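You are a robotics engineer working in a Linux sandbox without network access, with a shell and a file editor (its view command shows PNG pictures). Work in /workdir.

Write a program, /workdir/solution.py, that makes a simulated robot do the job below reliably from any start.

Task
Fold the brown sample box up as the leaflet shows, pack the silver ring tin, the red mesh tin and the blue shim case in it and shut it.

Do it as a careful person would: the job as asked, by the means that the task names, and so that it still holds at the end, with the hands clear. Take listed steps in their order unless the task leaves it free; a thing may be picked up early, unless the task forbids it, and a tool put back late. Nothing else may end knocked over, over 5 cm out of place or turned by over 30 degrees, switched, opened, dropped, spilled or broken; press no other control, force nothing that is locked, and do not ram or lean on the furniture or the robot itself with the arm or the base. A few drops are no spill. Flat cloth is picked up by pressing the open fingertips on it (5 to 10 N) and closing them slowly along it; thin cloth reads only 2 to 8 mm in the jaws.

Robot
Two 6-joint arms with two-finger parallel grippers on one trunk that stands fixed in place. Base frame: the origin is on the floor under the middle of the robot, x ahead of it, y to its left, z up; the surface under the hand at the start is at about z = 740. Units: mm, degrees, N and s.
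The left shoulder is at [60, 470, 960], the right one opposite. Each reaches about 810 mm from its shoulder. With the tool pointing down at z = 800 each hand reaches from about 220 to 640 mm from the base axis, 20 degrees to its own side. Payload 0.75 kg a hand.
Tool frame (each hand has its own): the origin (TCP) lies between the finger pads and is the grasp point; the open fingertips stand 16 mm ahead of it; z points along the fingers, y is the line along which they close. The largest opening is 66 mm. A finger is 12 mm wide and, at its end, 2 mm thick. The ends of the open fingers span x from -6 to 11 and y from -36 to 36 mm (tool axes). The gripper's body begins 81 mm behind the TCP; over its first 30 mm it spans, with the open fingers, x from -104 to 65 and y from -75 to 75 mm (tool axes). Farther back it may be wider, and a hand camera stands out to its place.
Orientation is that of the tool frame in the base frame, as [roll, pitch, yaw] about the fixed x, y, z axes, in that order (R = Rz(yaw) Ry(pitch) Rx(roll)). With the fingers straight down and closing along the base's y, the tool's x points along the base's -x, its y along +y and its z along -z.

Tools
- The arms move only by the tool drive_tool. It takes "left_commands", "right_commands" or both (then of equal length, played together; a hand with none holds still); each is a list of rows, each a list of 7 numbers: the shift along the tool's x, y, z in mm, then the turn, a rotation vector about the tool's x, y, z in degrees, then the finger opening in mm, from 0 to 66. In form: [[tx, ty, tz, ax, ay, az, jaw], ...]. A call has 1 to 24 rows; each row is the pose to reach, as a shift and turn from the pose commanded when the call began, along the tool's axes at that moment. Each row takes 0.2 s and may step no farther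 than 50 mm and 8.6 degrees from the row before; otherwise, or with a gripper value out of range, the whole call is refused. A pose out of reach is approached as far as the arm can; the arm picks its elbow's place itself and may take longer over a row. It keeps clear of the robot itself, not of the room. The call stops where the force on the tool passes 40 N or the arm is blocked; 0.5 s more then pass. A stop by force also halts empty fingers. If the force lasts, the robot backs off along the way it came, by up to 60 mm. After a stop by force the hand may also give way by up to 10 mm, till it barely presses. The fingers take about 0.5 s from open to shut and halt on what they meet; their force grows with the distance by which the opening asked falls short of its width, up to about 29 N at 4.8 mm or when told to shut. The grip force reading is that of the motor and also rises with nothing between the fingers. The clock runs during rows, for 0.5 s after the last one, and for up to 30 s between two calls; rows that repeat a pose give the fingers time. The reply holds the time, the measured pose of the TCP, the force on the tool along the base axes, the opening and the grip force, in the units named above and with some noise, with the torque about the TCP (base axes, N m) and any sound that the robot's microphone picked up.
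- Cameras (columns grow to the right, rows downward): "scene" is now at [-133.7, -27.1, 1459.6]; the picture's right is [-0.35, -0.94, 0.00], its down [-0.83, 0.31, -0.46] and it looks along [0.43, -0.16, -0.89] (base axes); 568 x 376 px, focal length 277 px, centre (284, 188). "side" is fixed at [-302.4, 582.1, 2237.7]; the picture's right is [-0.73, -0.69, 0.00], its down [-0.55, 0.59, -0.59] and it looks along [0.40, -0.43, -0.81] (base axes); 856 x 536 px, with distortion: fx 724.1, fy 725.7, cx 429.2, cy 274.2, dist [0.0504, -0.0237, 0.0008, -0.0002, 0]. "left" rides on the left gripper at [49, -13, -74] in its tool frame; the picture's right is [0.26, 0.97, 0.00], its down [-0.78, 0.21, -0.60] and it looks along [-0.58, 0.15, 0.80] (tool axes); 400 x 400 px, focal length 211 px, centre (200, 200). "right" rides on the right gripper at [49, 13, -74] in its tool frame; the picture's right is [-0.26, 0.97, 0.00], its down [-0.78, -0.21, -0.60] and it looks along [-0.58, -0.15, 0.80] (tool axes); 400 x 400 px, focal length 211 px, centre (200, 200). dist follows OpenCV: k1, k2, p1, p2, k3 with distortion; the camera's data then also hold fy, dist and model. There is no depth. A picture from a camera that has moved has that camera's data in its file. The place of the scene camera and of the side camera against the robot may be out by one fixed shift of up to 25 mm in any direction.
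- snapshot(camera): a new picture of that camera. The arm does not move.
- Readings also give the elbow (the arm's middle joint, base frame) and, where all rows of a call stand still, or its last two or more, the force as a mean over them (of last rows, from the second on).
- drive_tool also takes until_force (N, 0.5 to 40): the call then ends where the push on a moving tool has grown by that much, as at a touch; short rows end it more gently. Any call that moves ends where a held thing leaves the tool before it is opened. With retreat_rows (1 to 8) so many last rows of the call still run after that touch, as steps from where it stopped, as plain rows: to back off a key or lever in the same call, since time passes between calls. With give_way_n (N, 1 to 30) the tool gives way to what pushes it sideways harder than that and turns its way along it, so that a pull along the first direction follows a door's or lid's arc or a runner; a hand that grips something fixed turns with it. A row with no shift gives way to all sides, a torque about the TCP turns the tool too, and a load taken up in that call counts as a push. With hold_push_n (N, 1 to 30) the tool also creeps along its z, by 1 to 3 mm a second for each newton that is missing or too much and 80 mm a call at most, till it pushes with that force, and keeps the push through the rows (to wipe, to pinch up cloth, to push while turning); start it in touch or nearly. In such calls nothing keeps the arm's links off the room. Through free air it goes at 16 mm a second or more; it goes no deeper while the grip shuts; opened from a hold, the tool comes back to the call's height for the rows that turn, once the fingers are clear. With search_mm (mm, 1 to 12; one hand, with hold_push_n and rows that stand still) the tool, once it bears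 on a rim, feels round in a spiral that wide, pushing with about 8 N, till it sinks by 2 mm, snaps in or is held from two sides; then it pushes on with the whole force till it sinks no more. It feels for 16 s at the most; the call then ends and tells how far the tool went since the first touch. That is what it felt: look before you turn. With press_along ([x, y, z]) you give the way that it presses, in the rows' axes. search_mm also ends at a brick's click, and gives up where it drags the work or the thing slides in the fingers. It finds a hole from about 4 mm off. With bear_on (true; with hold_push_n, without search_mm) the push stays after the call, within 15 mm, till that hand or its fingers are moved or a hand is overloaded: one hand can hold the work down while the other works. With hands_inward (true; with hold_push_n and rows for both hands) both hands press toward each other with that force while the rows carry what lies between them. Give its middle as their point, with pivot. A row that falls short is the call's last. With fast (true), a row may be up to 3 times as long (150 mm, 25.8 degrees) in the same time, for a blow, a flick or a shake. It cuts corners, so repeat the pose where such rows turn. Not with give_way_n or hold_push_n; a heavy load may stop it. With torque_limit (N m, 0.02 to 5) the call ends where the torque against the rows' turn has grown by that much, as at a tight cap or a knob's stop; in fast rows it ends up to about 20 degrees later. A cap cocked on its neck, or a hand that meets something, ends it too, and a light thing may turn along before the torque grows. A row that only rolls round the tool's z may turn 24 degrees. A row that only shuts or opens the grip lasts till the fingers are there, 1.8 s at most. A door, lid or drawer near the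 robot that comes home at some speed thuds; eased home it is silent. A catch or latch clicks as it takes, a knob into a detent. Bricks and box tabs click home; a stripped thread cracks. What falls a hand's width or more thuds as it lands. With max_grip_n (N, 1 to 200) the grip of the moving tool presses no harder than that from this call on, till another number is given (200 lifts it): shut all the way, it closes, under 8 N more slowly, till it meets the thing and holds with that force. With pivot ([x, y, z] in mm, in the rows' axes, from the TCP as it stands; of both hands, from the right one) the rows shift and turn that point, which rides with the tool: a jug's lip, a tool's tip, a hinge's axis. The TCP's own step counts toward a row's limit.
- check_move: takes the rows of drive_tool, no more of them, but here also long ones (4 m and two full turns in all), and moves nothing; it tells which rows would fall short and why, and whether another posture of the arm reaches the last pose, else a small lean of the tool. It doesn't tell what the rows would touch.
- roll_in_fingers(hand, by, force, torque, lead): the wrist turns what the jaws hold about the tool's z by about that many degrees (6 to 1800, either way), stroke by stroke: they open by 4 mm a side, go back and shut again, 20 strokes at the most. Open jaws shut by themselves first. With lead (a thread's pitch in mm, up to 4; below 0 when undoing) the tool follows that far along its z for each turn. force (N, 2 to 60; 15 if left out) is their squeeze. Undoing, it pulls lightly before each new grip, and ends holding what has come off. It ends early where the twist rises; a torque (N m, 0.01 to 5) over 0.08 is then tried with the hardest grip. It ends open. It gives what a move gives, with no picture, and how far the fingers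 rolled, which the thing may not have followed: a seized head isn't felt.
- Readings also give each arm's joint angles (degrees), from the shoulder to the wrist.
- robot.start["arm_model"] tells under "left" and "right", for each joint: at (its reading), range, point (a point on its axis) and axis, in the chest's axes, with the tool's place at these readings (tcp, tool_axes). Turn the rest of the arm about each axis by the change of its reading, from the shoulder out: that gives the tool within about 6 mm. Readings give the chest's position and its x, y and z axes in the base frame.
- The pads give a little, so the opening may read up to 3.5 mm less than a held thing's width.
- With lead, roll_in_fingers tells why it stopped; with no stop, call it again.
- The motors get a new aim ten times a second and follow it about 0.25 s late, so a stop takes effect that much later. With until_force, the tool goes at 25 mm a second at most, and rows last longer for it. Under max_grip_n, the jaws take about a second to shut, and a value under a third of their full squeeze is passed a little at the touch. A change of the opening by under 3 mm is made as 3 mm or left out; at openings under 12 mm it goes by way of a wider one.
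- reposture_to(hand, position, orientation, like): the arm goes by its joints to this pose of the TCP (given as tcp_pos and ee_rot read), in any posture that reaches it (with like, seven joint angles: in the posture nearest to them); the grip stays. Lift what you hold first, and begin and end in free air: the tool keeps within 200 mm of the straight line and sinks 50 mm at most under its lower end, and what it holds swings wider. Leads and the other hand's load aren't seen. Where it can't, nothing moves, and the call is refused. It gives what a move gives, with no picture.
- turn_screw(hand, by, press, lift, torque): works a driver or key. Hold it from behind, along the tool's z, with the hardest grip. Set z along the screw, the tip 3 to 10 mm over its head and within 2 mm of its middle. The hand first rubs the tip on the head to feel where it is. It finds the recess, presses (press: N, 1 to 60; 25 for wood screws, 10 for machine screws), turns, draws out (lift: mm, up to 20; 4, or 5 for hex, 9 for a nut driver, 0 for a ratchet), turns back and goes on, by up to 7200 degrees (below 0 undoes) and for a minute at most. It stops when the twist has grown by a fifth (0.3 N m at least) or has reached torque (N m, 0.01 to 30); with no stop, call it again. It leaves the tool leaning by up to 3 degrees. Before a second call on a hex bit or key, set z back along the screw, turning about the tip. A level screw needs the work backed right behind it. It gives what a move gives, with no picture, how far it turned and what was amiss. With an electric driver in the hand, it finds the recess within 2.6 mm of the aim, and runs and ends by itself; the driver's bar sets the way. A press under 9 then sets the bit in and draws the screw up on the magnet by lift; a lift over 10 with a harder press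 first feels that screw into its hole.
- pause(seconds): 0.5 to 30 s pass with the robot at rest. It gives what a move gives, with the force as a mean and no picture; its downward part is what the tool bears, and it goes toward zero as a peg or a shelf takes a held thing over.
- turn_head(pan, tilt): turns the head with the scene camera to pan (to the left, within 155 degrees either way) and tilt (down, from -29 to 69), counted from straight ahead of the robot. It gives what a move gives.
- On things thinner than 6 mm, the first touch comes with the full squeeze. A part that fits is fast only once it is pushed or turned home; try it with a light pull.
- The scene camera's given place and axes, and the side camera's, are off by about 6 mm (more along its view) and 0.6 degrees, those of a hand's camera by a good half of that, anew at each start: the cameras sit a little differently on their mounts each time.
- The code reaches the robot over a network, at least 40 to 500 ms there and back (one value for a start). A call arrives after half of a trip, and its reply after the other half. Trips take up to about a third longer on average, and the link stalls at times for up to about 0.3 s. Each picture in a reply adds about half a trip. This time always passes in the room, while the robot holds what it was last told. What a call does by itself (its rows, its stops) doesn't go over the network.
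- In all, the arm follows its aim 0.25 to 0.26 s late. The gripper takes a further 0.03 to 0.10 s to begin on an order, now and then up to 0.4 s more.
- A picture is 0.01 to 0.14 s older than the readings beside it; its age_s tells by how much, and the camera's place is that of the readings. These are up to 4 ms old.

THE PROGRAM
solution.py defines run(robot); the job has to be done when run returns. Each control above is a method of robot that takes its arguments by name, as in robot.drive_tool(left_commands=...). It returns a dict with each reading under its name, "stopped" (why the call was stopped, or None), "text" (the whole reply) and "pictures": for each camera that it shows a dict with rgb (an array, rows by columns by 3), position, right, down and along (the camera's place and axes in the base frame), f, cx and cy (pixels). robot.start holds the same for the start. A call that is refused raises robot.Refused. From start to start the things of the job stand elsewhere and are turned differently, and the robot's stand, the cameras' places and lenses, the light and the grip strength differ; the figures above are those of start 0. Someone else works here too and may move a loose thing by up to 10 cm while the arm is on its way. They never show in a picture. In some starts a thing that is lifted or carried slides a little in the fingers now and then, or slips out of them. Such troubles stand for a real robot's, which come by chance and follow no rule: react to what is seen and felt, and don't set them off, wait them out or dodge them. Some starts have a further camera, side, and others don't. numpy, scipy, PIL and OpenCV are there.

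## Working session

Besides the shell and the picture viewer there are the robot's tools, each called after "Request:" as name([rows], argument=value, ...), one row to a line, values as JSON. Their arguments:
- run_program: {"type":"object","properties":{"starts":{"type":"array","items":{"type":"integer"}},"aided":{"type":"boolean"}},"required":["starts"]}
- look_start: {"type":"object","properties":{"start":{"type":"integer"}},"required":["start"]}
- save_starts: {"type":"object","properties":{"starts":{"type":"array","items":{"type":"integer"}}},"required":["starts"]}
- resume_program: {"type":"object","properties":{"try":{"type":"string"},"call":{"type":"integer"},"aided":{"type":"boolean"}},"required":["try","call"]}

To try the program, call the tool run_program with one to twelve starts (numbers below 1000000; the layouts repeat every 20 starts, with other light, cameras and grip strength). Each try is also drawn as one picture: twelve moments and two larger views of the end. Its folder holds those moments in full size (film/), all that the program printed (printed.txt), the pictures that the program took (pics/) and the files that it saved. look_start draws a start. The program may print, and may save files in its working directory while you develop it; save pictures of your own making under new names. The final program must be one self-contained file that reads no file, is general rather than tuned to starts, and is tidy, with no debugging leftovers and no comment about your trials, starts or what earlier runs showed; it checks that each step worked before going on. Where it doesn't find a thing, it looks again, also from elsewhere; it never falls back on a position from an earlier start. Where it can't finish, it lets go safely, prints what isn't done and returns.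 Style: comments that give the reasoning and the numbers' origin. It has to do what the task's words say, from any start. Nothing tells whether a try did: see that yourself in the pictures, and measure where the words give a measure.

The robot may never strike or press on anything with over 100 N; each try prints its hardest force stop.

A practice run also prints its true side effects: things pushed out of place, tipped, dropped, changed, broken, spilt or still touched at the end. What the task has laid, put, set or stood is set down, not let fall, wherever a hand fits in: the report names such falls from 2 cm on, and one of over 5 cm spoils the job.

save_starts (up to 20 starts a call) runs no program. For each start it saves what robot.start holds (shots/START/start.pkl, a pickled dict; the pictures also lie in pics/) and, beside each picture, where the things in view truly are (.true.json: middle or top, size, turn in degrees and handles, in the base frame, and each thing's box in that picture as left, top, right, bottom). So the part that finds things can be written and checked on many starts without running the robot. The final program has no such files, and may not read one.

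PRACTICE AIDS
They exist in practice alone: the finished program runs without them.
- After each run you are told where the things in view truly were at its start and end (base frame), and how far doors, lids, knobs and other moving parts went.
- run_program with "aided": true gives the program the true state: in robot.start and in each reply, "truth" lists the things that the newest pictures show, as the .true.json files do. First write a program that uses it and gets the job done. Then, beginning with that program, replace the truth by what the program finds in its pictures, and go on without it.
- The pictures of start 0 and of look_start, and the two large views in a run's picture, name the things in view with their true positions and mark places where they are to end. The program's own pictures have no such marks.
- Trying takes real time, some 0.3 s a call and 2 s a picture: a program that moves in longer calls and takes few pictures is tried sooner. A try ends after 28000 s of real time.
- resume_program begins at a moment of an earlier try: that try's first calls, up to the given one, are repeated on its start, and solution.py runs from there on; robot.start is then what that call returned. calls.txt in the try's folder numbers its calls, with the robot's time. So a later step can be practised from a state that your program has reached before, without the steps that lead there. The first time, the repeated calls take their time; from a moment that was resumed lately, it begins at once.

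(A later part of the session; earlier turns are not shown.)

```bash
cd /workdir; cat src/50_items.py src/60_job.py src/62_items.py
```

```text
# ---------------------------------------------------------------- the things to pack

THICK = 18.0        # all three are this high


class Item:
    """A thing to pack, known by the coloured band on its top. `band` holds that band's
    inner and outer radius, or for the oblong case its inner and outer half sizes."""

    def __init__(self, name, colour, width, length, band):
        self.name, self.colour, self.width, self.length, self.band = name, colour, width, length, band
        self.round = width == length
        self.place = None           # x, y and the heading across its width
        self.floor = TABLE

    def centre(self):
        return vec(*self.place[:2], self.floor + THICK / 2)

    def points(self, place=None):
        """Points over its top and foot."""
        x, y, yaw = self.place if place is None else place
        a, b = (g.ravel() for g in np.meshgrid(np.linspace(-1, 1, 9), np.linspace(-1, 1, 9)))
        if self.round:
            shrink = np.maximum(abs(a), abs(b)) / np.maximum(np.hypot(a, b), 1e-9)
            a, b = a * shrink, b * shrink
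        flat = np.stack([a * self.width / 2, b * self.length / 2, 0 * a], 1) @ turn(Z, yaw).T
        return np.vstack([flat + vec(x, y, self.floor + h) for h in (0, THICK / 2, THICK)])

    def pattern(self, pitch, yaw):
        """Kernel that gives the band's mean less that of the white top beside it."""
        steps = np.arange(-int(38 / pitch), int(38 / pitch) + 1) * pitch
        x, y = steps[:, None], steps[None, :]
        a, b = abs(x * cos(yaw) + y * sin(yaw)), abs(y * cos(yaw) - x * sin(yaw))

        def within(size):
            beyond = np.hypot(a, b) - size if self.round else np.maximum(a - size[0], b - size[1])
            return np.clip(0.5 - beyond / pitch, 0, 1)
        band = within(self.band[1]) - within(self.band[0])
        white = within(self.band[0]) - within(np.subtract(self.band[0], 6))
        if self.round and self.band[1] < self.width / 2 - 3:
            white = white + within(self.width / 2 - 1) - within(self.band[1])
        return np.float32(band / band.sum() - white / white.sum())

    def match(self, picture, tint, centre, half, pitch, yaws, floor):
        """Pattern match over a window of the plane of the item's top: the map of the
        best score, of the heading that gave it, and the map's x and y."""
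        plan, x, y = picture.plan(tint, centre, np.add(half, 38), pitch, floor + THICK)
        yaws = np.zeros(1) if self.round else yaws
        scores = np.array([cv2.matchTemplate(np.float32(np.nan_to_num(plan)), self.pattern(pitch, yaw), cv2.TM_CCORR)
                           for yaw in yaws])
        margin = int(38 / pitch)
        return scores.max(0), yaws[scores.argmax(0)], x[margin:-margin], y[margin:-margin]

    def all_round(self, picture, tint, place, floor):
        """Contrast of the band that two thirds of its way round reach (the ring tin's
        band has a gap); this tells one blue thing from the other."""
        ways = np.array([level(a) for a in range(0, 360, 10)])

        def round_at(size):
            reach = size if self.round else 1 / (np.abs(ways[:, :2]) / size).max(1, keepdims=True)
            points = (ways * reach) @ turn(Z, place[2]).T + vec(*place[:2], floor + THICK)
            return np.nan_to_num(sample(tint, picture.camera.project(points)))
        return np.percentile(round_at(np.mean(self.band, 0)) - round_at(np.subtract(self.band[0], 3.5)), 35)

    def search(self, picture, centre, half, floor=TABLE):
        """The item's place within a window, and a score: 0.2 and more is the item."""
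        red, green, blue = np.moveaxis(picture.rgb, 2, 0)
        # Taking off a share of green-against-blue keeps the brown card from counting as red.
        tint = blue - red if self.colour == "blue" else red - green - 0.7 * np.abs(green - blue)
        tint = tint / (3 * picture.light + 30)
        neutral = np.median(tint[picture.light >= np.percentile(picture.light, 85)])
        tint = np.clip((tint - neutral) / 0.2, 0, 1)
        coarse, yaws, x, y = self.match(picture, tint, centre, half, 1.5, np.arange(-90, 90, 7.5), floor)
        found = []
        for _ in range(4):
            i, j = np.unravel_index(coarse.argmax(), coarse.shape)
            fine, fine_yaws, fine_x, fine_y = self.match(picture, tint, (x[i], y[j]), (3, 3), 0.5,
                                                         yaws[i, j] + np.arange(-6, 6.1, 1), floor)
            k = np.unravel_index(fine.argmax(), fine.shape)
            place = vec(fine_x[k[0]], fine_y[k[1]], fine_yaws[k])
            found.append((place, self.all_round(picture, tint, place, floor)))
            coarse[np.hypot(x[:, None] - x[i], y[None, :] - y[j]) < 15] = -1
        return max(found, key=lambda f: f[1])


# ---------------------------------------------------------------- the job

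CRUISE = TABLE + 130        # TCP height that clears the box's walls and the items
FOLDING_PLACE = vec(415, -50, 0)
SETTING_TIME = 9


class Job:
    def __init__(self, robot):
        self.rig = Rig(robot)
        self.left, self.right = self.rig.arms
        self.box = None
        self.ring = Item("silver ring tin", "blue", 54, 54, (15, 20))
        self.mesh = Item("red mesh tin", "red", 46, 46, (20, 23))
        self.case = Item("blue shim case", "blue", 40, 60, ((15.5, 25), (19.5, 29.5)))
        self.items = self.ring, self.mesh, self.case

    # ---- getting about

    def other(self, arm):
        return self.left if arm is self.right else self.right

    @staticmethod
    def home(arm):
        """Beside the work, out of the other hand's and the head camera's way."""
        return Pose(vec(290, 250, 930), tool(-45)) if arm.side > 0 else Pose(vec(265, -340, 930), tool(30))

    def travel(self, arm, pose, height=CRUISE, step=25.0):
        """Up, across and down to a pose."""
        rig = self.rig
        path = rig.line(arm, [arm.aim.at_height(height)], 25) if arm.aim.p[2] < height else []
        over = pose.at_height(max(height, pose.p[2]))
        start = path[-1] if path else arm.aim
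        path += rig.line(arm, arm.swing(start, over), 40, start) + arm.between(over, pose, step)
        rig.play({arm: path + [pose]})

    def go_home(self, arm):
        self.travel(arm, self.home(arm))

    @staticmethod
    def viewpoint(arm, target, axes, distance):
        """Pose from which the target shows in the half of the picture that the fingers leave free."""
        camera = arm.camera(Pose(np.zeros(3), axes))
        return Pose(target - camera.position - distance * unit(camera.axes @ vec(0, -0.4, 1)), axes)

    # ---- finding the blank and calibrating on it

    def get_ready(self):
        for arm in self.rig.arms:
            self.rig.pin(arm, arm.aim.but(10 * Z))
            self.travel(arm, self.home(arm))
        self.rig.take(self.rig.robot.turn_head(pan=-8, tilt=56))

    def spot_blank(self):
        place, match = search_blank(self.rig.overview(), Box(350, -120, 0), 220, np.arange(-75, 76, 3))
        if match < 0.5:
            raise Trouble("the flat box is not to be seen")
        return place

    def calibration_views(self, arm):
        """Varied views of the blank, the first from high up, that the arm can take."""
        s, middle = arm.side, self.box.point(45, 0)
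        toward = heading(arm.shoulder - middle)
        views = []
        for yaw, lean, u, distance in ((90, 10, 45, 310), (60, 30, 100, 230), (10, 25, 20, 230), (120, 20, 0, 220),
                                       (35, 0, -20, 250), (90, 35, -40, 180), (80, 15, 130, 200), (-15, 10, 0, 210)):
            for more in (0, 8, 16, 24):
                pose = self.viewpoint(arm, self.box.point(u, 30 * s), tool(-s * yaw, lean + more, toward), distance)
                if arm.spare(pose) > 4 and clear_of_room(arm, pose, 25):
                    views.append(pose)
                    break
        return views

    def calibrate(self):
        rig = self.rig
        first = self.spot_blank()
        self.box, views = Box(*first), []
        for arm in (self.right, self.left):
            poses = self.calibration_views(arm)
            self.travel(arm, poses[0])
            shots = [(rig.picture(arm), arm.opening)]
            rig.move(arm, *[poses[0].but(jaw=34)] * 3)
            arm.mount = fit_mount(arm, shots + [(rig.picture(arm), arm.opening)])
            for pose in poses:
                self.travel(arm, pose, height=0)
                picture = rig.picture(arm)
                place, reaches = self.box.place, (12, 7, 4, 3)
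                if sum(view[0] is arm for view in views) < 2:
                    place, _ = search_blank(picture, self.box, 75, self.box.yaw + np.arange(-15, 16, 3))
                    reaches = (20,) + reaches
                camera, covariance, agreeing = fit_camera(picture, picture.camera, self.box.but(place), reaches)
                if agreeing > 60:
                    views.append((arm, arm.read, place, camera, covariance))
                    self.box.place, misfit = fit_offsets(rig.arms, views, first)
                note("view", arm.name, agreeing, camera.position - picture.camera.position, self.box.place)
            self.go_home(arm)
            note(arm.name, arm.offset, arm.mount, misfit)

    # ---- finding, lifting and setting down the items

    def nearer_arm(self, point):
        return self.left if point[1] > -60 else self.right

    def good_view(self, arm, target, distance):
        """A pose, as upright as the reach allows, that shows the target."""
        toward = heading(arm.shoulder - target)
        for more in (0, 40, 80):
            for lean in (0, 10, 20, 30, 40):
                for yaw in (80, 55, 30):
                    pose = self.viewpoint(arm, target, tool(-arm.side * yaw, lean, toward), distance + more)
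                    if arm.spare(pose) > 4 and clear_of_room(arm, pose, 15):
                        return pose
        raise Trouble(f"the {arm.name} hand cannot look at {np.round(target[:2])}")

    def look_from(self, arm, target, distance):
        self.travel(arm, self.good_view(arm, target, distance))
        return self.rig.picture(arm)

    def survey(self, wanted):
        """Look over the bench from one place after another until the wanted items are found."""
        missing = set(wanted)
        for item in wanted:
            item.place = None
        stops = [(self.left, 350, 80), (self.right, 300, -340), (self.left, 500, 60), (self.left, 270, 130),
                 (self.left, 330, -40), (self.right, 400, -230), (self.right, 240, -440), (self.right, 290, -150)]
        if missing == {self.mesh}:
            stops.sort(key=lambda stop: stop[0] is self.left)
        for arm, x, y in stops:
            picture = self.look_from(arm, vec(x, y, TABLE), 260)
            for item in list(missing):
                place, score = item.search(picture, (420, -150), (260, 400))
                note("survey", item.name, place, score)
                if score > 0.15:
                    item.place, item.floor = place, TABLE
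                    missing.remove(item)
            self.go_home(arm)
            if not missing:
                return
        raise Trouble("not found: " + ", ".join(item.name for item in missing))

    def obstacles(self, but=None):
        return np.vstack([vec(0, 0, 0)[None], self.box.points(raised=True)]
                         + [item.points() for item in self.items if item is not but and item.place is not None])

    @staticmethod
    def grasp_pose(item, place, floor, yaw, lean, jaw):
        """The fingers straddle the item with their lowest corners 4 mm over its foot."""
        axes = tool(yaw, lean, yaw)
        pose = tip_at(vec(*place[:2], floor + 4 + 5 * abs(sin(lean))), axes, jaw)
        return pose.but(level(yaw) * -5 * sin(lean))

    def grasps(self, arm, item, place, floor, lean, jaw):
        """(cost, yaw) of the ways to hold the item there that are in reach and keep clear."""
        obstacles, ways = cKDTree(self.obstacles(but=item)), []
        for yaw in range(-180, 180, 15) if item.round else (place[2] - 90, place[2] + 90):
            pose = self.grasp_pose(item, place, floor, yaw, lean, jaw)
            spare = min(arm.spare(pose), arm.spare(pose.but(55 * Z)))
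            if spare > 2 and clear_of_room(arm, pose, 10):
                room = obstacles.query(hand_points(pose))[0].min()
                if room > 3:
                    roll = arm.reading_for(pose)[5]
                    ways.append((3 * max(0, 14 - room) + max(0, 12 - spare) + abs(roll) / 15, yaw, roll))
        return ways

    def plan_carry(self, arm, item, goal, floor):
        """Lean, yaw for taking and yaw for setting down; None if there is no way."""
        plans = [(abs(lean) / 2 + take[0] + put[0], lean, take[1], put[1])
                 for lean in range(-40, 21, 10)
                 for takes, puts in [(self.grasps(arm, item, item.place, item.floor, lean, min(item.width + 16, OPEN)),
                                      self.grasps(arm, item, goal, floor, lean, item.width + 7))]
                 for take in takes for put in puts if abs(take[2] - put[2]) < 120]
        return min(plans)[1:] if plans else None

    def take(self, arm, item, goal, floor):
        """Grip the item; gives the lean and the yaw with which to set it down, or None if
        it was not where it had been seen."""
        rig = self.rig
        for _ in range(4):
            plan = self.plan_carry(arm, item, goal, floor)
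            if plan is None:
                self.draw_near(arm, item)
            else:
                lean, yaw, put_yaw = plan
                pose = self.grasp_pose(item, item.place, item.floor, yaw, lean, OPEN)
                self.travel(arm, pose.but(48 * Z))
            # The last look comes from just above, as someone may have moved it meanwhile.
            place, score = item.search(rig.picture(arm), item.place[:2], (45, 45), item.floor)
            note("hover", item.name, plan, place - item.place, score)
            if score < 0.15:
                return None
            still = np.hypot(*(place - item.place)[:2]) < 12 and abs(wrap(place[2] - item.place[2], 180)) < 10
            if plan and still:
                yaw, item.place = yaw + wrap(place[2] - item.place[2], 180), place
                break
            item.place = place
        else:
            return None
        pose = self.grasp_pose(item, item.place, item.floor, yaw, lean, min(item.width + 16, OPEN))
        rig.move(arm, pose.but(22 * Z), pose.but(20 * Z), step=10)
        rig.settle(arm, 1.2)
        rig.move(arm, pose, pose, step=6)
        show(arm, "at grasp")
        if arm.true_pose().p[2] > pose.p[2] + 6:
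            return None
        rig.move(arm, *[pose.but(jaw=0)] * 2, max_grip_n=20)
        show(arm, "gripped")
        return (lean, put_yaw) if abs(arm.opening - item.width) < 5 else None

    def holds(self, arm, item):
        return abs(arm.opening - item.width) < 6

    def carry(self, arm, item, goal, floor, lean, yaw):
        """Carry the gripped item as low as the way allows and set it down."""
        rig, start = self.rig, arm.aim
        end = self.grasp_pose(item, goal, floor, yaw, lean, 0)
        obstacles = cKDTree(self.obstacles(but=item))
        load = (item.points() - start.p) @ start.axes
        for lift in (12, 28, 56, 75):
            height = start.p[2] - item.floor + TABLE + lift
            way = arm.between(start.at_height(height), end.at_height(height), 20)
            if all(obstacles.query(np.vstack([hand_points(p.but(jaw=item.width)), p.p + load @ p.axes.T]))[0].min() > 7
                   for p in way):
                break
        rig.move(arm, start.at_height(height), step=10)
        rig.play({arm: way + way[-1:]})
        rig.settle(arm, 1.0)
        show(arm, "over goal", lift)
        rig.move(arm, end.but(4 * Z), end.but(force=-2 * Z), step=6)
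        show(arm, "down")
        item.place, item.floor = vec(*goal), floor
        loose = end.but(jaw=item.width + 7)
        rig.move(arm, end.but(force=-1 * Z), end, loose, loose, loose, step=6)
        rig.move(arm, loose.but(18 * Z), loose.but(55 * Z), step=8)

    def shift_item(self, item, goal, floor, tolerance):
        """Bring an item to a place, and see that it is there."""
        rig = self.rig
        for _ in range(6):
            arm = self.nearer_arm(item.place)
            try:
                grip = self.take(arm, item, goal, floor)
                if grip:
                    self.carry(arm, item, goal, floor, *grip)
            except Stopped as stop:
                note("stopped", stop)
            self.travel(arm, arm.aim.but(jaw=OPEN).at_height(max(arm.aim.p[2], TABLE + 85)), height=TABLE + 85)
            place, score = item.search(rig.picture(arm), item.place[:2], (60, 60), item.floor)
            note("after", item.name, place - goal, score)
            if score > 0.15:
                item.place = place
                if np.hypot(*(place - goal)[:2]) < tolerance:
                    return
            else:
                self.go_home(arm)
                self.survey([item])
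        raise Trouble(f"the {item.name} could not be set in its place")

    def draw_near(self, arm, item):
        """Slide an item that is out of reach toward the shoulder, under a fingertip."""
        toward = heading(arm.shoulder - item.centre())
        top = vec(*item.place[:2], item.floor + THICK)
        pose = self.pressing_pose(arm, top, (20, 30, 40, 48))
        self.press(arm, pose, 5)
        self.rig.move(arm, arm.aim.but(70 * level(toward), force=2.5 * level(toward) - 5 * Z), step=8)
        self.lift_off(arm)
        item.place[:2] += 70 * level(toward)[:2]
        self.travel(arm, self.good_view(arm, item.centre(), 170))

    def clear_bench(self, station):
        """Set aside the items that lie where the box or the hands round it have to go."""
        for item, spots in ((self.ring, ((262, 150), (350, 150))), (self.case, ((352, 148), (262, 148))),
                            (self.mesh, ((290, -370), (270, -440)))):
            swept = np.vstack([self.box.but(self.box.place + (station - self.box.place) * f).points()
                               for f in np.linspace(0.2, 1, 5)])
            x, y = item.place[:2]
            if gap(swept, item.points()) > 25 and (x < 375 or y < -270):
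                continue
            others = self.obstacles(but=item)
            free = [spot for spot in spots if gap(others, item.points(vec(*spot, 0))) > 16]
            if not free:
                raise Trouble(f"there is no room to set the {item.name} aside")
            self.shift_item(item, vec(*free[0], 0), TABLE, 15)
        for arm in self.rig.arms:
            self.go_home(arm)
```

```bash
cd /workdir; cat src/64_hold.py src/66_fold.py dev/harness.py dev/util.py dev/dry.py dev/t7.py dev/t6.py; cat solution.py
```

```text
    # ---- holding the box down, sliding it and looking at it

    @staticmethod
    def pressing_pose(arm, point, leans, also=()):
        """Shut fingers on a point, leaning toward their own shoulder. The rail lies along
        that direction, which leaves the most room for the other hand."""
        toward = heading(arm.shoulder - point)
        for lean in leans:
            axes = tool(toward - 90 * arm.side, lean, toward)
            poses = [tip_at(p + 2 * sin(lean) * Z, axes, 0) for p in (point, *also)]
            if all(arm.spare(p) > 4 and arm.spare(p.but(60 * Z)) > 0 and clear_of_room(arm, p, 12) for p in poses):
                return poses[0]
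        raise Trouble(f"the {arm.name} hand cannot reach {np.round(point[:2])}")

    def press(self, arm, pose, newtons):
        self.travel(arm, pose.but(10 * Z))
        self.rig.move(arm, pose, pose.but(force=-newtons * Z), step=4)

    def lift_off(self, *arms):
        self.rig.play({arm: self.rig.line(arm, [arm.aim.but(force=NO_FORCE), arm.aim.but(6 * Z, force=NO_FORCE)], 3)
                       + self.rig.line(arm, [arm.aim.but(60 * Z, force=NO_FORCE)], 20, arm.aim.but(6 * Z, force=NO_FORCE))
                       for arm in arms})

    def hold(self, arm, u, v, newtons=16):
        """Pin the box to the bench."""
        self.press(arm, self.pressing_pose(arm, self.box.point(u, v, CARD), (25, 32, 40)), newtons)

    def locate(self, picture):
        """Update the box's place from a picture; a wider search follows if it was moved."""
        box, share, count = fit_place(picture, self.box)
        if share < 0.6 or count < 30:
            place, _ = search_blank(picture, self.box, 130, self.box.yaw + np.arange(-45, 46, 3))
            box, share, count = max((box, share, count), fit_place(picture, self.box.but(place)), key=lambda f: f[2])
        note("locate", box.place - self.box.place, box.place, share, count, ang())
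        if share < 0.5 or count < 30:
            return False
        self.box = self.box.but(box.place)
        return True

    def find_box(self, arm, u=30.0, v=0.0, distance=250):
        for du, more in ((0, 0), (50, 50), (-60, 30)):
            if self.locate(self.look_from(arm, self.box.point(u + du, v), distance + more)):
                return
        raise Trouble("the box is not to be seen")

    def slide_grips(self, goal, left_spots, right_spots):
        """Two places far apart on the flat card that the hands reach before and after the slide."""
        for left_spot in left_spots:
            for right_spot in right_spots:
                try:
                    poses = [self.pressing_pose(arm, self.box.point(*spot, CARD), (15, 25, 35),
                                                [self.box.but(goal).point(*spot, CARD)])
                             for arm, spot in ((self.left, left_spot), (self.right, right_spot))]
                except Trouble:
                    continue
                obstacles = self.obstacles()
                if gap(*map(hand_points, poses)) > 45 and all(gap(obstacles, hand_points(p)) > 8 for p in poses):
                    return (left_spot, right_spot), poses
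        raise Trouble("the hands cannot reach the box to slide it")

    def slide(self, goal, left_spots, right_spots):
        """Slide the box under two fingertips, which grip the card better than the bench does."""
        for _ in range(4):
            way = goal - self.box.place
            if np.hypot(*way[:2]) < 12 and abs(way[2]) < 4:
                return
            spots, poses = self.slide_grips(goal, left_spots, right_spots)
            for arm in self.rig.arms:
                self.go_home(arm)
            for arm, pose in zip(self.rig.arms, poses):
                self.press(arm, pose, 5)
            shifts = [[self.box.but(self.box.place + way * f).point(*spot) - self.box.point(*spot)
                       for f in np.linspace(0, 1, 20)] for spot in spots]
            # The lead of 2 N is about what the bench's friction takes.
            self.rig.play({arm: [pose.but(d, force=2 * min(k / 2, 1) * unit(shift[-1]) - 5 * Z)
                                 for k, d in enumerate(shift)]
                           for arm, pose, shift in zip(self.rig.arms, poses, shifts)})
            show(self.left, "slid"), show(self.right, "slid")
            self.lift_off(*self.rig.arms)
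            self.box = self.box.but(goal)
            self.go_home(self.left)
            self.find_box(self.right)
        raise Trouble("the box could not be slid into reach")

    def to_first_station(self):
        self.slide(FOLDING_PLACE, ((-45, 70), (-20, 112), (30, 70), (45, 112)),
                   ((150, -55), (130, -70), (90, -110), (30, -112)))

    # ---- folding

    def edge_finger(self, name, lean, sideways=0.0):
        """Tool axes for working on a panel with a level hinge, and which finger is the
        outer, lower one. `lean` tips the hand outward, `sideways` along the hinge."""
        arm = self.worker
        outward = heading(self.box.but(**{name: 0}).way(name))
        options = []
        for yaw in (outward - 90, outward + 90):
            axes = turn(level(outward), sideways) @ tool(yaw, lean, outward)
            roll = arm.reading_for(tip_at(self.box.on(name, 30), axes))[5]
            options.append((abs(roll), axes, int(np.sign(axes[:, 1] @ level(outward)))))
        return min(options, key=lambda option: option[0])[1:]

    def kink(self, arm, name, along, axes, finger, jaw, radius=None):
        """Start a fold on flat card. No fingertip fits under it, so one is stood on the
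        bench, pressed against the cut edge and lifted: friction takes the edge up."""
        rig, flat = self.rig, self.box.but(**{name: 0})
        width = PANELS[name].width if name != "inner" else 40.3
        radius = radius or width
        outward = flat.way(name)
        edge = flat.on(name, width, along, -CARD / 2)
        beside = tip_at(edge + 3.5 * outward, axes, jaw, finger)
        self.travel(arm, beside.but(9 * Z), height=TABLE + 100)
        rig.settle(arm)
        rig.move(arm, beside.but(-3 * Z), step=3)
        bench = arm.true_pose().tip(finger)[2]
        note("bench", bench - TABLE, flat.local(arm.true_pose().tip(finger)))
        pivot = edge - radius * outward + (bench - TABLE) * Z
        path = [tip_at(pivot + radius * outward, axes, jaw, finger, -4 * outward * f) for f in (0.3, 0.6, 1, 1)]
        for angle in (2, 4, 6, 9, 12, 16, 20, 25, 30, 35, 40, 45, 50):
            path.append(tip_at(pivot + radius * (cos(angle) * outward + sin(angle) * Z), axes, jaw, finger,
                               -4 * (cos(angle - 10) * outward + sin(angle - 10) * Z)))
        rig.play({arm: path})
        show(arm, "kinked")
        rig.pause(3)
        rig.move(arm, arm.aim.but(10 * unit(outward + Z), force=NO_FORCE), arm.aim.but(22 * outward + 5 * Z, force=NO_FORCE), step=6)
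        show(arm, "let go")

    def behind(self, name, angle, along, axes, finger, jaw, overlap=12.0, newtons=0.0):
        """Pose in which the outer finger bears on the panel at this angle, `overlap` short
        of its edge: with its face on the edge at first, later with its tip on the card."""
        box = self.box.but(**{name: angle})
        outward = self.box.but(**{name: 0}).way(name)
        slope = 85 - np.degrees(np.arcsin(-axes[:, 2] @ outward))
        steep = self.box.but(**{name: max(angle, slope)})
        point = box.on(name, PANELS[name].width, along, -CARD / 2) - overlap * steep.way(name)
        point[2] = max(point[2], TABLE + 4 + 5 * abs(axes[2, 0]))
        return tip_at(point, axes, jaw, finger, newtons * box.normal(name))

    def fold_over(self, arm, name, along, axes, finger, jaw, angle):
        """Take a started fold on to an angle, and hold it there while the crease sets."""
        rig, start = self.rig, self.box.angles[name]
        first = self.behind(name, start, along, axes, finger, jaw)
        outward = self.box.but(**{name: 0}).way(name)
        self.travel(arm, first.but(12 * outward + 3 * Z), height=TABLE + 100, step=12)
        angles = np.linspace(start, angle, 2 + int((angle - start) / 7))
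        path = [self.behind(name, a, along, axes, finger, jaw, newtons=2.4 * (a - start) / (angle - start)) for a in angles]
        rig.play({arm: rig.line(arm, [first], 5) + path + path[-1:]})
        show(arm, "folded", angle)
        rig.pause(SETTING_TIME)
        show(arm, "held")
        back = [self.behind(name, a, along, axes, finger, jaw) for a in np.arange(angle, 0.5 * angle - 5, -10)]
        rig.play({arm: back + rig.line(arm, [back[-1].but(10 * outward + 30 * Z)], 12, back[-1])})
        show(arm, "released")

    def measure(self, arm, names, u, v, distance=190):
        """Look at the box and update its place and the angles of these panels."""
        picture = self.look_from(arm, self.box.point(u, v, 20), distance)
        true = truth_angles()
        self.box = self.box.but(**{name: true[name] for name in names})
        self.locate(picture)

    def raise_side(self, arm):
        name, s = f"{arm.name} side", arm.side
        self.worker = arm
        axes, finger = self.edge_finger(name, 30)
        self.measure(arm, [name], 0, 110 * s)
        for _ in range(3):
            self.kink(arm, name, 0, axes, finger, 28)
            self.measure(arm, [name], 0, 110 * s)
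            if self.box.angles[name] > 12:
                break
        else:
            raise Trouble(f"the {name} did not come up")
        self.fold_over(arm, name, 0, axes, finger, 28, 138)
        self.measure(arm, [name, f"{arm.name} front ear", f"{arm.name} back ear"], 0, 90 * s)

    def against_ear(self, name, angle, axes, newtons=0.0):
        """Shut fingers as a peg against the outside of an ear at this angle."""
        box = self.box.but(**{name: angle})
        normal, contact = box.normal(name), box.on(name, 33, 0, -CARD / 2)
        pose = tip_at(contact, axes, 0, force=newtons * normal)
        points = finger_points(pose)
        low = points[points[:, 2] < box.on(name, 33, 19 * np.sign(PANELS[name].hinge[1]))[2]]
        touching = low[((low - contact) @ normal).argmax()]
        shift = contact - touching
        return pose.but(shift - shift[2] * Z)

    def fold_ear(self, arm, name, angle):
        rig, start = self.rig, self.box.angles[name]
        toward = heading(arm.shoulder - self.box.on(name, 0))
        angles = np.linspace(start - 22, angle, 2 + int((angle - start + 22) / 9))
        for lean in (10, 16, 22, 28):
            axes = tool(toward - 90 * arm.side, lean, toward)
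            path = [self.against_ear(name, a, axes, 0.7 * max(a - start, 0) / (angle - start)) for a in angles]
            if min(map(arm.spare, path)) > 5:
                break
        self.travel(arm, path[0], height=TABLE + 85, step=12)
        rig.play({arm: path + path[-1:]})
        show(arm, "ear folded", lean, angle)
        rig.pause(SETTING_TIME)
        back = [self.against_ear(name, a, axes) for a in np.arange(angle, 0.5 * angle, -12)]
        rig.play({arm: back + rig.line(arm, [back[-1].but(40 * Z)], 12, back[-1])})
        show(arm, "ear released")

    def sides(self):
        for arm in (self.right, self.left):
            holder = self.other(arm)
            self.go_home(arm)
            self.hold(holder, 0, -25 * arm.side)
            self.raise_side(arm)
            self.lift_off(holder)

    def ears(self):
        for arm in (self.left, self.right):
            holder = self.other(arm)
            self.go_home(arm)
            self.hold(holder, 0, -25 * arm.side, 10)
            for end, u in (("back", 66), ("front", -66)):
                name = f"{arm.name} {end} ear"
                self.measure(arm, [name, f"{arm.name} side"], u, 80 * arm.side)
                self.fold_ear(arm, name, 138)
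                self.measure(arm, [name, f"{arm.name} side"], u, 80 * arm.side)
            self.lift_off(holder)

"""dev harness: logs calls, saves pictures with beliefs and truth, checkpoints"""
import sys,os,pickle,time,traceback,builtins
sys.path.insert(0,'/workdir/dev')
import numpy as np, sol
from sol import *
np.set_printoptions(precision=1,suppress=True,linewidth=220)
NAMES={'left side':'left side','right side':'right side','left front ear':'left front ear','right front ear':'right front ear','left back ear':'left back ear','right back ear':'right back ear','front wall':'front','wall top':'top','inner wall':'inner','back wall':'back','lid':'lid','left lid wing':'left wing','right lid wing':'right wing','tuck flap':'flap','lid flap':'flap','flap':'flap'}
S={}
def note(*a):
    a=[round(float(x),2) if isinstance(x,(float,np.floating)) else x for x in a]
    builtins.print(f"[{S['P'].n}]" if 'P' in S else '',*a,file=open('log.txt','a'))
sol.note=note
class Proxy:
    def __init__(s,robot,n=0,T=None):
        s.r=robot;s.n=n;s.start=robot.start;s.Refused=robot.Refused;s.T=T or {};s.age={};s.eat(robot.start);s.last=robot.start;s.tag=''
    def eat(s,r):
        for t in r.get('truth',[]) or []: k=t['name'].replace('brown sample box ','');k=NAMES.get(k,k);s.T[k]=t;s.age[k]=s.n
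    def __getattr__(s,name):
        f=getattr(s.r,name)
        def call(**kw):
            r=f(**kw);s.n+=1;s.eat(r)
            if name=='snapshot':
                j=S['job'];c=kw['camera'];arm={'left':j.left,'right':j.right}.get(c)
                pickle.dump(dict(cam=c,shot=r['pictures'][c],camera=arm and arm.camera(),read=arm and arm.read,opening=arm and arm.opening,hands=[a.true_pose() for a in j.rig.arms],box=j.box,T=s.T,age=s.age,n=s.n,tag=sys._getframe(2).f_code.co_name+'<'+sys._getframe(3).f_code.co_name),open(f'snap{s.n:04d}.pkl','wb'))
            else:
                if 'left_tcp_pos' in r: s.last=r
                extra=[l[:150] for l in r.get('text','').split('\n') if l and not l.startswith(('time_s','left_','right_','chest','head pan','left joints','right joints','truth','stops so'))]
                if extra and name!='check_move': note('  !!',name,extra)
                j=S.get('job')
                if j: pickle.dump((s.n,name,[(a.joints,a.going,a.trim,a.commanded,a.aim) for a in j.rig.arms],{k:v for k,v in r.items() if k not in('text','pictures','truth')},s.T),open('calls.pkl','ab'))
            return r
        return call
def truth_angles(): return {k:t['now'] for k,t in S['P'].T.items() if 'now' in t}
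def ang():
    P=S['P'];b=P.T.get('brown sample box')
    if not b: return ''
    short=lambda n:''.join(w[0] for w in n.split()) if ' ' in n else n
    return f"T{[int(c) for c in b['centre']]} {b['yaw']+90:.0f} t{b['tilt']} "+' '.join(f"{short(k)}={t['now']:.0f}"+('' if P.age.get(k)==P.n else '?') for k,t in sorted(P.T.items()) if 'now' in t and abs(t['now'])>1.5)
def show(arm,*tag):
    j=S['job'];R=turn(Z,j.box.yaw);p=arm.true_pose()
    note(*tag,arm.name[0],'tip',j.box.local(p.tip()),'err',(p.tip()-arm.aim.but(jaw=arm.opening).tip())@R,'F',vec(*j.rig.reply[arm.name+'_wrist_force'])@R,'jaw',arm.opening,ang())
sol.show=show;sol.ang=ang;sol.truth_angles=truth_angles;sol.S=S
def save(name):
    j=S['job'];P=S['P'];r=j.rig.robot;j.rig.robot=None
    pickle.dump((j,P.n,P.T),open(f'state_{name}.pkl','wb'));j.rig.robot=r;note('=== saved',name,'call',P.n,'t',P.last['time_s'],ang())
def play(robot,stages,state=None):
    if state:
        j,n,T=pickle.load(open(state,'rb'));P=S['P']=Proxy(robot,n,T);j.rig.robot=P
    else:
        P=S['P']=Proxy(robot);j=Job(P)
    S['job']=j
    try:
        for st in stages:
            if callable(st): st(j);save(st.__name__)
            else: eval('j.'+st+('' if '(' in st else '()'),{**vars(sol),'j':j});save(''.join(c for c in st if c.isalnum() or c=='_'))
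    except Exception: note(traceback.format_exc()[-900:]);note(ang())
import sys;sys.path.insert(0,'/workdir/dev')
from sol import *
import sol,pickle,glob,json,time
np.set_printoptions(precision=2,suppress=True,linewidth=200)
def calls(run):
    f=open(f'{run}/calls.pkl','rb');o=[]
    while True:
        try: o.append(pickle.load(f))
        except EOFError: return o
def snaps(run,tag=''):
    for f in sorted(glob.glob(f'{run}/snap*.pkl')):
        r=pickle.load(open(f,'rb'));r['file']=f
        if tag in r['tag']: yield r
def campic(shot): return Picture(shot['rgb'],Camera(vec(*shot['position']),np.stack([shot["right"], shot["down"], shot["along"]], 1),(shot['f'],shot['cx'],shot['cy'])))
def pic(r): return Picture(r['shot']['rgb'],r['camera']) if r['camera'] else campic(r['shot'])
def state(run,name): return pickle.load(open(f'{run}/state_{name}.pkl','rb'))[0]
def sheet(ims,cols,path='/workdir/pics/m1.png'):
    ims=[np.uint8(np.clip(np.nan_to_num(i),0,255)) for i in ims];ims=[i if i.ndim==3 else np.dstack([i]*3) for i in ims]
    h=max(i.shape[0] for i in ims);w=max(i.shape[1] for i in ims);ims=[np.pad(i,((0,h-i.shape[0]),(0,w-i.shape[1]),(0,0))) for i in ims]
    ims+=[ims[0]*0]*(-len(ims)%cols);cv2.imwrite(path,np.vstack([np.hstack(ims[i:i+cols]) for i in range(0,len(ims),cols)])[...,::-1])
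"""dry run with ideal kinematics: reach and clearances"""
from util import *
import harness
sol.note=lambda *a:None;sol.show=lambda *a:None;sol.ang=lambda:''
LOG={}
def where():
    f=sys._getframe(2);n=[]
    while f:
        if f.f_code.co_filename.endswith('sol.py') and f.f_code.co_name not in('move','play','<dictcomp>'): n.append(f.f_code.co_name+(':'+f.f_locals['name'] if isinstance(f.f_locals.get('name'),str) and f.f_code.co_name not in('measure',) else ''))
        f=f.f_back
    return '>'.join(n[::-1][1:][:3])
def make(j):
    rig=j.rig
    def play(paths,**o):
        w=where();ob=cKDTree(j.obstacles())
        for k in range(max(map(len,paths.values()))):
            for arm,p in paths.items():
                new=p[min(k,len(p)-1)];a,b=arm.commanded;arm.aim=new;c,d=arm.commanded=arm.command_for(new)
                if np.linalg.norm(c-a)>50 or np.linalg.norm(to_rotvec(b.T@d))>8.6: print('STEP',w,np.linalg.norm(c-a),np.linalg.norm(to_rotvec(b.T@d)))
                arm.read=arm.joints;arm.opening=new.jaw
            H=[hand_points(a.aim) for a in rig.arms];hh=gap(*H)
            for arm in paths:
                body=arm.aim.p+BODY@arm.aim.axes.T
                room=max([m for m in(-20,-10,0,10,20,30) if clear_of_room(arm,arm.aim,m)]+[-99])
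                v=vec(arm.spare(arm.aim),hh,ob.query(body)[0].min(),body[:,2].min()-TABLE,room);key=w+' '+arm.name[0]
                LOG[key]=np.minimum(LOG.get(key,v),v)
    rig.play=play;rig.pause=lambda s:None;rig.picture=lambda a:None;j.locate=lambda p:True
def report(all=False):
    print('spare, hand-hand, body-things, body-table, room')
    for k,v in LOG.items():
        if all or v[0]<3 or v[1]<30 or v[2]<18 or v[3]<25 or v[4]<10: print(k.ljust(70),v.round())
    LOG.clear()
def fresh(run='runs/013_start0'):
    j=state(run,'calibrate');k=Job.__new__(Job);rig=j.rig
    sol.Rig=lambda r:rig;k.__init__(None);k.box=j.box;make(k);return k
from dry import *
j=fresh();j.box=Box(*FOLDING_PLACE)
seq=iter([0,20,82,0,20,82])
def measure(arm,names,u,v,distance=190):
    j.look_from(arm,j.box.point(u,v,20),distance)
    n=names[0]
    if 'side' in n: j.box.angles[n]=next(seq)
    else: j.box.angles[n]=85 if n in seen else 0;seen.add(n)
seen=set();j.measure=measure
j.sides();j.ears();report()
for s in range(20):
    T={t['name']:t for c in('scene','left','right') for t in json.load(open(f'shots/{s}/pics/000_{c}.true.json'))['things']}
    b=T['brown sample box'];j.box=Box(*b['centre'][:2],b['yaw']+90)
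    for it in j.items: it.place=vec(*T[it.name]['centre'][:2],T[it.name]['yaw']+90 if not it.round else 0)
    out=[]
    def shift(item,goal,floor,tol): out.append((item.name[:3],goal[:2].tolist(),j.plan_carry(j.nearer_arm(item.place),item,goal,floor)));item.place=goal
    j.shift_item=shift
    try: j.clear_bench(FOLDING_PLACE);j.to_first_station()
    except Trouble as e: out.append(e)
    print(s,str(out).replace('np.float64',''))
report()
from util import *
items=[Item('silver ring tin','blue',54,54,(15,20)),Item('red mesh tin','red',46,46,(20,23)),Item('blue shim case','blue',40,60,((15.5,25),(19.5,29.5)))]
for run in sorted(glob.glob('runs/013*')):
    for r in list(snaps(run,'calibrate'))[1::2]+list(snaps(run,'closeups')):
        if r['cam']=='scene': continue
        P=pic(r);t=time.time();o=''
        for it in items:
            p,s=it.search(P,(420,-130),(260,390));T=r['T'][it.name];e=p-vec(*T['centre'][:2],T['yaw']+90)
            o+=f' | {s:.2f} '+(str(e.round(1)) if np.hypot(*e[:2])<70 else 'x').ljust(22)
        print(r['file'][-8:-4],r['cam'][0],o,round(time.time()-t,1))
import sys; sys.path.insert(0,'/workdir/dev')
from harness import *
def closeups(j):
    T=S['P'].T
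    for name,arm in(('silver ring tin',j.left),('blue shim case',j.left),('red mesh tin',j.right)):
        if name not in T: continue
        p=vec(*T[name]['centre'])
        for d in(200,150):
            for lean in(0,10,20,30):
                pose=j.viewpoint(arm,p,tool(-arm.side*80,lean,heading(arm.shoulder-p)),d)
                if arm.spare(pose)>3 and clear_of_room(arm,pose,10): j.travel(arm,pose,height=0);j.rig.picture(arm);break
    j.go_home(j.left);j.go_home(j.right)
def plate(j):
    arm=j.right;j.travel(arm,Pose(vec(330,-120,900),tool(90)))
    p0,R0=arm.commanded
    for z in(760,775,790,805,820):
        rows=[[*(R0.T@(vec(x,-120,z)-p0)).tolist(),0,0,0,66] for x in range(310,190,-10)]
        r=j.rig.robot.check_move(right_commands=rows);note(z,r['text'][:600])
def run(robot): play(robot,['get_ready','calibrate',closeups,plate])
```

View /workdir/start0/pics/000_scene.png

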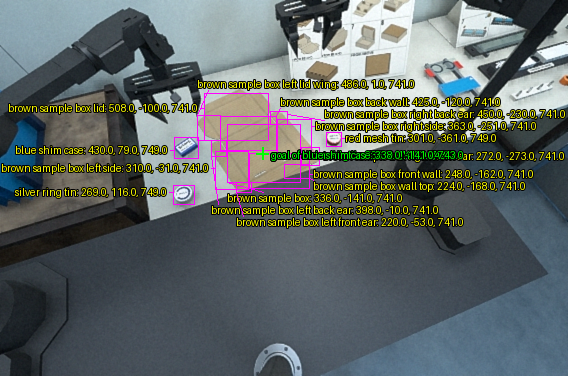

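View /workdir/start0/pics/000_side.png

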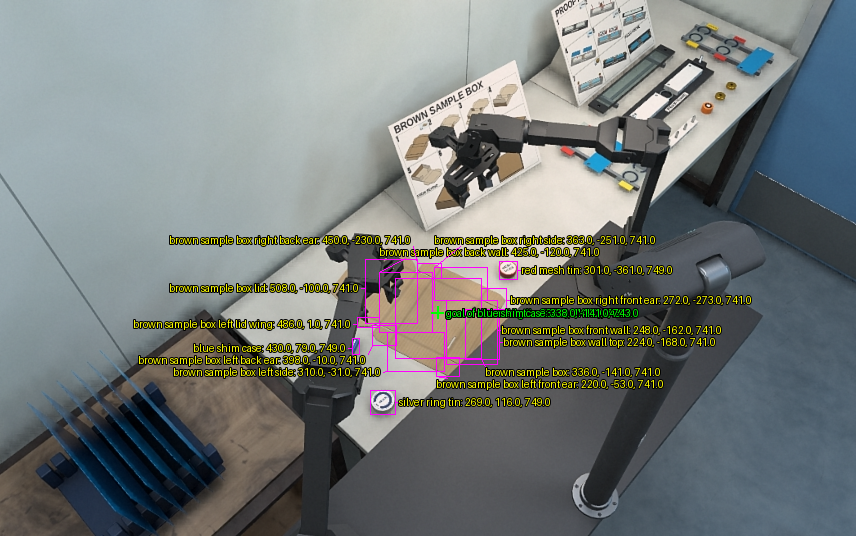

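```bash
cd /workdir; ls -la pics | head -60; cat shots/0/pics/000_scene.true.json | head -c 5000; python3 dev/t7.py 2>&1 | tail -70
```

```text
total 3148
drwxr-xr-x 2 agent agent    4096 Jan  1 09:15 .
drwxr-xr-x 8 agent agent    4096 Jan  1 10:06 ..
-rw-r--r-- 1 agent agent 1370017 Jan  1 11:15 m1.png
-rw-r--r-- 1 agent agent 1842607 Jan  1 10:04 m2.png
{"time_s": 0.0, "things": [{"name": "brown sample box", "centre": [336.0, -141.0, 741.0], "size": [183.0, 138.0, 3.0], "yaw": -76.0, "tilt": 0, "foot_top_z": [740.0, 743.0], "box": [227, 124, 300, 182]}, {"name": "silver ring tin", "centre": [269.0, 116.0, 749.0], "size": [54.0, 54.0, 18.0], "yaw": -93.0, "tilt": 0, "foot_top_z": [740.0, 758.0], "box": [173, 185, 194, 204]}, {"name": "brown sample box inside", "top": [338.0, -141.0, 743.0], "size": [156.0, 101.0], "yaw": -76.0}, {"name": "red mesh tin", "centre": [301.0, -361.0, 749.0], "size": [46.0, 46.0, 18.0], "yaw": -104.0, "tilt": 0, "foot_top_z": [740.0, 758.0], "box": [326, 132, 341, 146]}, {"name": "blue shim case", "centre": [430.0, 79.0, 749.0], "size": [60.0, 40.0, 18.0], "yaw": -66.0, "tilt": 0, "foot_top_z": [740.0, 758.0], "box": [174, 137, 198, 158]}, {"name": "brown sample box left back ear", "centre": [398.0, -10.0, 741.0], "handles": [[417.0, -15.0, 741.0]], "moves": "turns", "axis": [0.23, -0.97, 0.0], "pivot": [374.0, -15.0, 741.0], "now": 0.0, "shut_open": [90.0, 0.0], "box": [211, 140, 226, 156]}, {"name": "brown sample box left side", "centre": [310.0, -31.0, 741.0], "moves": "turns", "axis": [0.97, 0.23, 0.0], "pivot": [315.0, -52.0, 741.0], "now": 0.0, "shut_open": [90.0, 0.0], "box": [215, 151, 248, 189]}, {"name": "brown sample box left lid wing", "centre": [486.0, 1.0, 741.0], "handles": [[493.0, 14.0, 741.0]], "moves": "turns", "axis": [0.97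, 0.23, 0.0], "pivot": [487.0, -15.0, 741.0], "now": 0.0, "shut_open": [90.0, 0.0], "box": [197, 115, 220, 140]}, {"name": "brown sample box left front ear", "centre": [220.0, -53.0, 741.0], "handles": [[201.0, -66.0, 741.0]], "moves": "turns", "axis": [-0.23, 0.97, 0.0], "pivot": [246.0, -46.0, 741.0], "now": -0.0, "shut_open": [90.0, 0.0], "box": [236, 182, 251, 192]}, {"name": "brown sample box back wall", "centre": [425.0, -120.0, 741.0], "moves": "turns", "axis": [0.23, -0.97, 0.0], "pivot": [403.0, -125.0, 741.0], "now": -0.0, "shut_open": [90.0, 0.0], "box": [220, 116, 276, 150]}, {"name": "brown sample box right side", "centre": [363.0, -251.0, 741.0], "moves": "turns", "axis": [-0.97, -0.23, 0.0], "pivot": [358.0, -230.0, 741.0], "now": 0.0, "shut_open": [90.0, 0.0], "box": [277, 119, 311, 153]}, {"name": "brown sample box right back ear", "centre": [450.0, -230.0, 741.0], "handles": [[467.0, -222.0, 741.0]], "moves": "turns", "axis": [0.23, -0.97, 0.0], "pivot": [427.0, -236.0, 741.0], "now": 0.0, "shut_open": [90.0, 0.0], "box": [270, 111, 287, 124]}, {"name": "brown sample box lid", "centre": [508.0, -100.0, 741.0], "moves": "turns", "axis": [0.23, -0.97, 0.0], "pivot": [445.0, -115.0, 741.0], "now": -0.0, "shut_open": [90.0, 0.0], "box": [204, 93, 268, 140]}, {"name": "brown sample box right front ear", "centre": [272.0, -273.0, 741.0], "handles": [[251.0, -273.0, 741.0]], "moves": "turns", "axis": [-0.23, 0.97, 0.0], "pivot": [299.0, -267.0, 741.0], "now": -0.0, "shut_open": [90.0, 0.0], "box": [301, 147, 319, 165]}, {"name": "brown sample box front wall", "centre": [248.0, -162.0, 741.0], "moves": "turns", "axis": [-0.23, 0.97, 0.0], "pivot": [269.0, -157.0, 741.0], "now": -0.0, "shut_open": [90.0, 0.0], "box": [249, 153, 309, 188]}, {"name": "brown sample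 box wall top", "centre": [224.0, -168.0, 741.0], "moves": "turns", "axis": [-0.23, 0.97, 0.0], "pivot": [227.0, -167.0, 741.0], "now": -0.0, "shut_open": [90.0, 0.0], "box": [284, 164, 309, 178]}]}spare, hand-hand, body-things, body-table, room
go_home>travel r                                                       [ 24.   1.  94. 137.  30.]
raise_side:right side>look_from>travel r                               [ 34.  51. 141. 113. -10.]
raise_side:right side>kink:right side>travel r                         [ 30.  56. 922.  63. -10.]
raise_side:right side>kink:right side r                                [ 29.  86. 911.  51. -10.]
raise_side:right side>fold_over:right side>travel r                    [ 30.  56.  82.  61. -10.]
raise_side:right side>fold_over:right side r                           [29. 37. 72. 58.  0.]
lift_off l                                                             [17.  6. 20. 60. 30.]
go_home>travel l                                                       [ 20.   1. 159. 137.  30.]
lift_off r                                                             [13.  4. 18. 60. 30.]
look_from>travel l                                                     [ 13.  19. 111. 153.  30.]
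fold_ear:left back ear l                                               [ 9.  7. 45. 83. 30.]
fold_ear:left front ear>travel l                                       [ 28.  21.  69. 101.  30.]
fold_ear:left front ear l                                              [ 20.   5.  69. 101.  30.]
look_from>travel r                                                     [ 21.  20. 130. 171.  30.]
fold_ear:right back ear r                                              [ 17.   5.  58. 101.  20.]
fold_ear:right front ear>travel r                                      [ 23.  23.  69. 101.  30.]
fold_ear:right front ear r                                             [ 23.   5.  69. 101.  30.]
0 [('sil', [262.0, 150.0], (0, -60, -45)), ('blu', [352.0, 148.0], (0, (-66.0), (-90.0)))]
1 [('sil', [262.0, 150.0], (0, -60, -45)), ('blu', [352.0, 148.0], (0, (-68.0), (-90.0)))]
2 [('sil', [262.0, 150.0], (20, -15, -60)), ('blu', [352.0, 148.0], (0, (-58.0), (-90.0))), Trouble('the hands cannot reach the box to slide it')]
3 [('sil', [262.0, 150.0], (10, -15, -60)), ('blu', [352.0, 148.0], (-20, (-89.0), (-90.0)))]
4 [('sil', [262.0, 150.0], (0, -60, -45)), ('blu', [352.0, 148.0], (0, (-75.0), (-90.0))), Trouble('the hands cannot reach the box to slide it')]
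5 [('sil', [262.0, 150.0], (0, -60, -45)), ('blu', [352.0, 148.0], (0, (-54.0), (-90.0))), Trouble('the hands cannot reach the box to slide it')]
6 [('sil', [262.0, 150.0], (0, -60, -45)), ('blu', [352.0, 148.0], (0, (-91.0), (-90.0)))]
7 [('sil', [262.0, 150.0], (0, -60, -45)), ('blu', [352.0, 148.0], (-10, (-96.0), (-90.0))), Trouble('the hands cannot reach the box to slide it')]
8 [('sil', [262.0, 150.0], (0, -60, -45)), ('blu', [352.0, 148.0], None), Trouble('the hands cannot reach the box to slide it')]
9 [('sil', [262.0, 150.0], (0, -60, -45)), ('blu', [352.0, 148.0], (0, (-104.0), (-90.0))), Trouble('the hands cannot reach the box to slide it')]
10 [('sil', [262.0, 150.0], (10, -30, -60)), ('blu', [352.0, 148.0], (0, (-67.0), (-90.0)))]
11 [('blu', [352.0, 148.0], (0, (-47.0), (-90.0)))]
12 [('sil', [262.0, 150.0], (10, -30, -60)), ('blu', [352.0, 148.0], (-20, (-115.0), (-90.0))), Trouble('the hands cannot reach the box to slide it')]
13 [('sil', [262.0, 150.0], (0, -60, -45)), ('blu', [352.0, 148.0], (0, (-101.0), (-90.0))), Trouble('the hands cannot reach the box to slide it')]
14 [('blu', [262.0, 148.0], None), Trouble('the hands cannot reach the box to slide it')]
15 [('sil', [262.0, 150.0], (0, -60, -45)), ('blu', [352.0, 148.0], (-20, (-83.0), (-90.0))), Trouble('the hands cannot reach the box to slide it')]
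16 [('sil', [262.0, 150.0], (0, -60, -45)), ('blu', [352.0, 148.0], (0, (-56.0), (-90.0))), Trouble('the hands cannot reach the box to slide it')]
17 [('sil', [262.0, 150.0], (0, -60, -45)), ('blu', [352.0, 148.0], (-20, (-63.0), (-90.0)))]
18 [('sil', [262.0, 150.0], (0, -60, -45)), ('blu', [352.0, 148.0], (0, (-94.0), (-90.0)))]
19 [('sil', [262.0, 150.0], (0, -60, -45)), ('blu', [352.0, 148.0], None), Trouble('the hands cannot reach the box to slide it')]
spare, hand-hand, body-things, body-table, room
go_home>travel l                                                       [ 25.   1. 124. 137.  30.]
slide>press>travel r                                                   [ 9. 47. 75. 88.  0.]
slide r                                                                [  7.  47.  66.  78. -10.]
```

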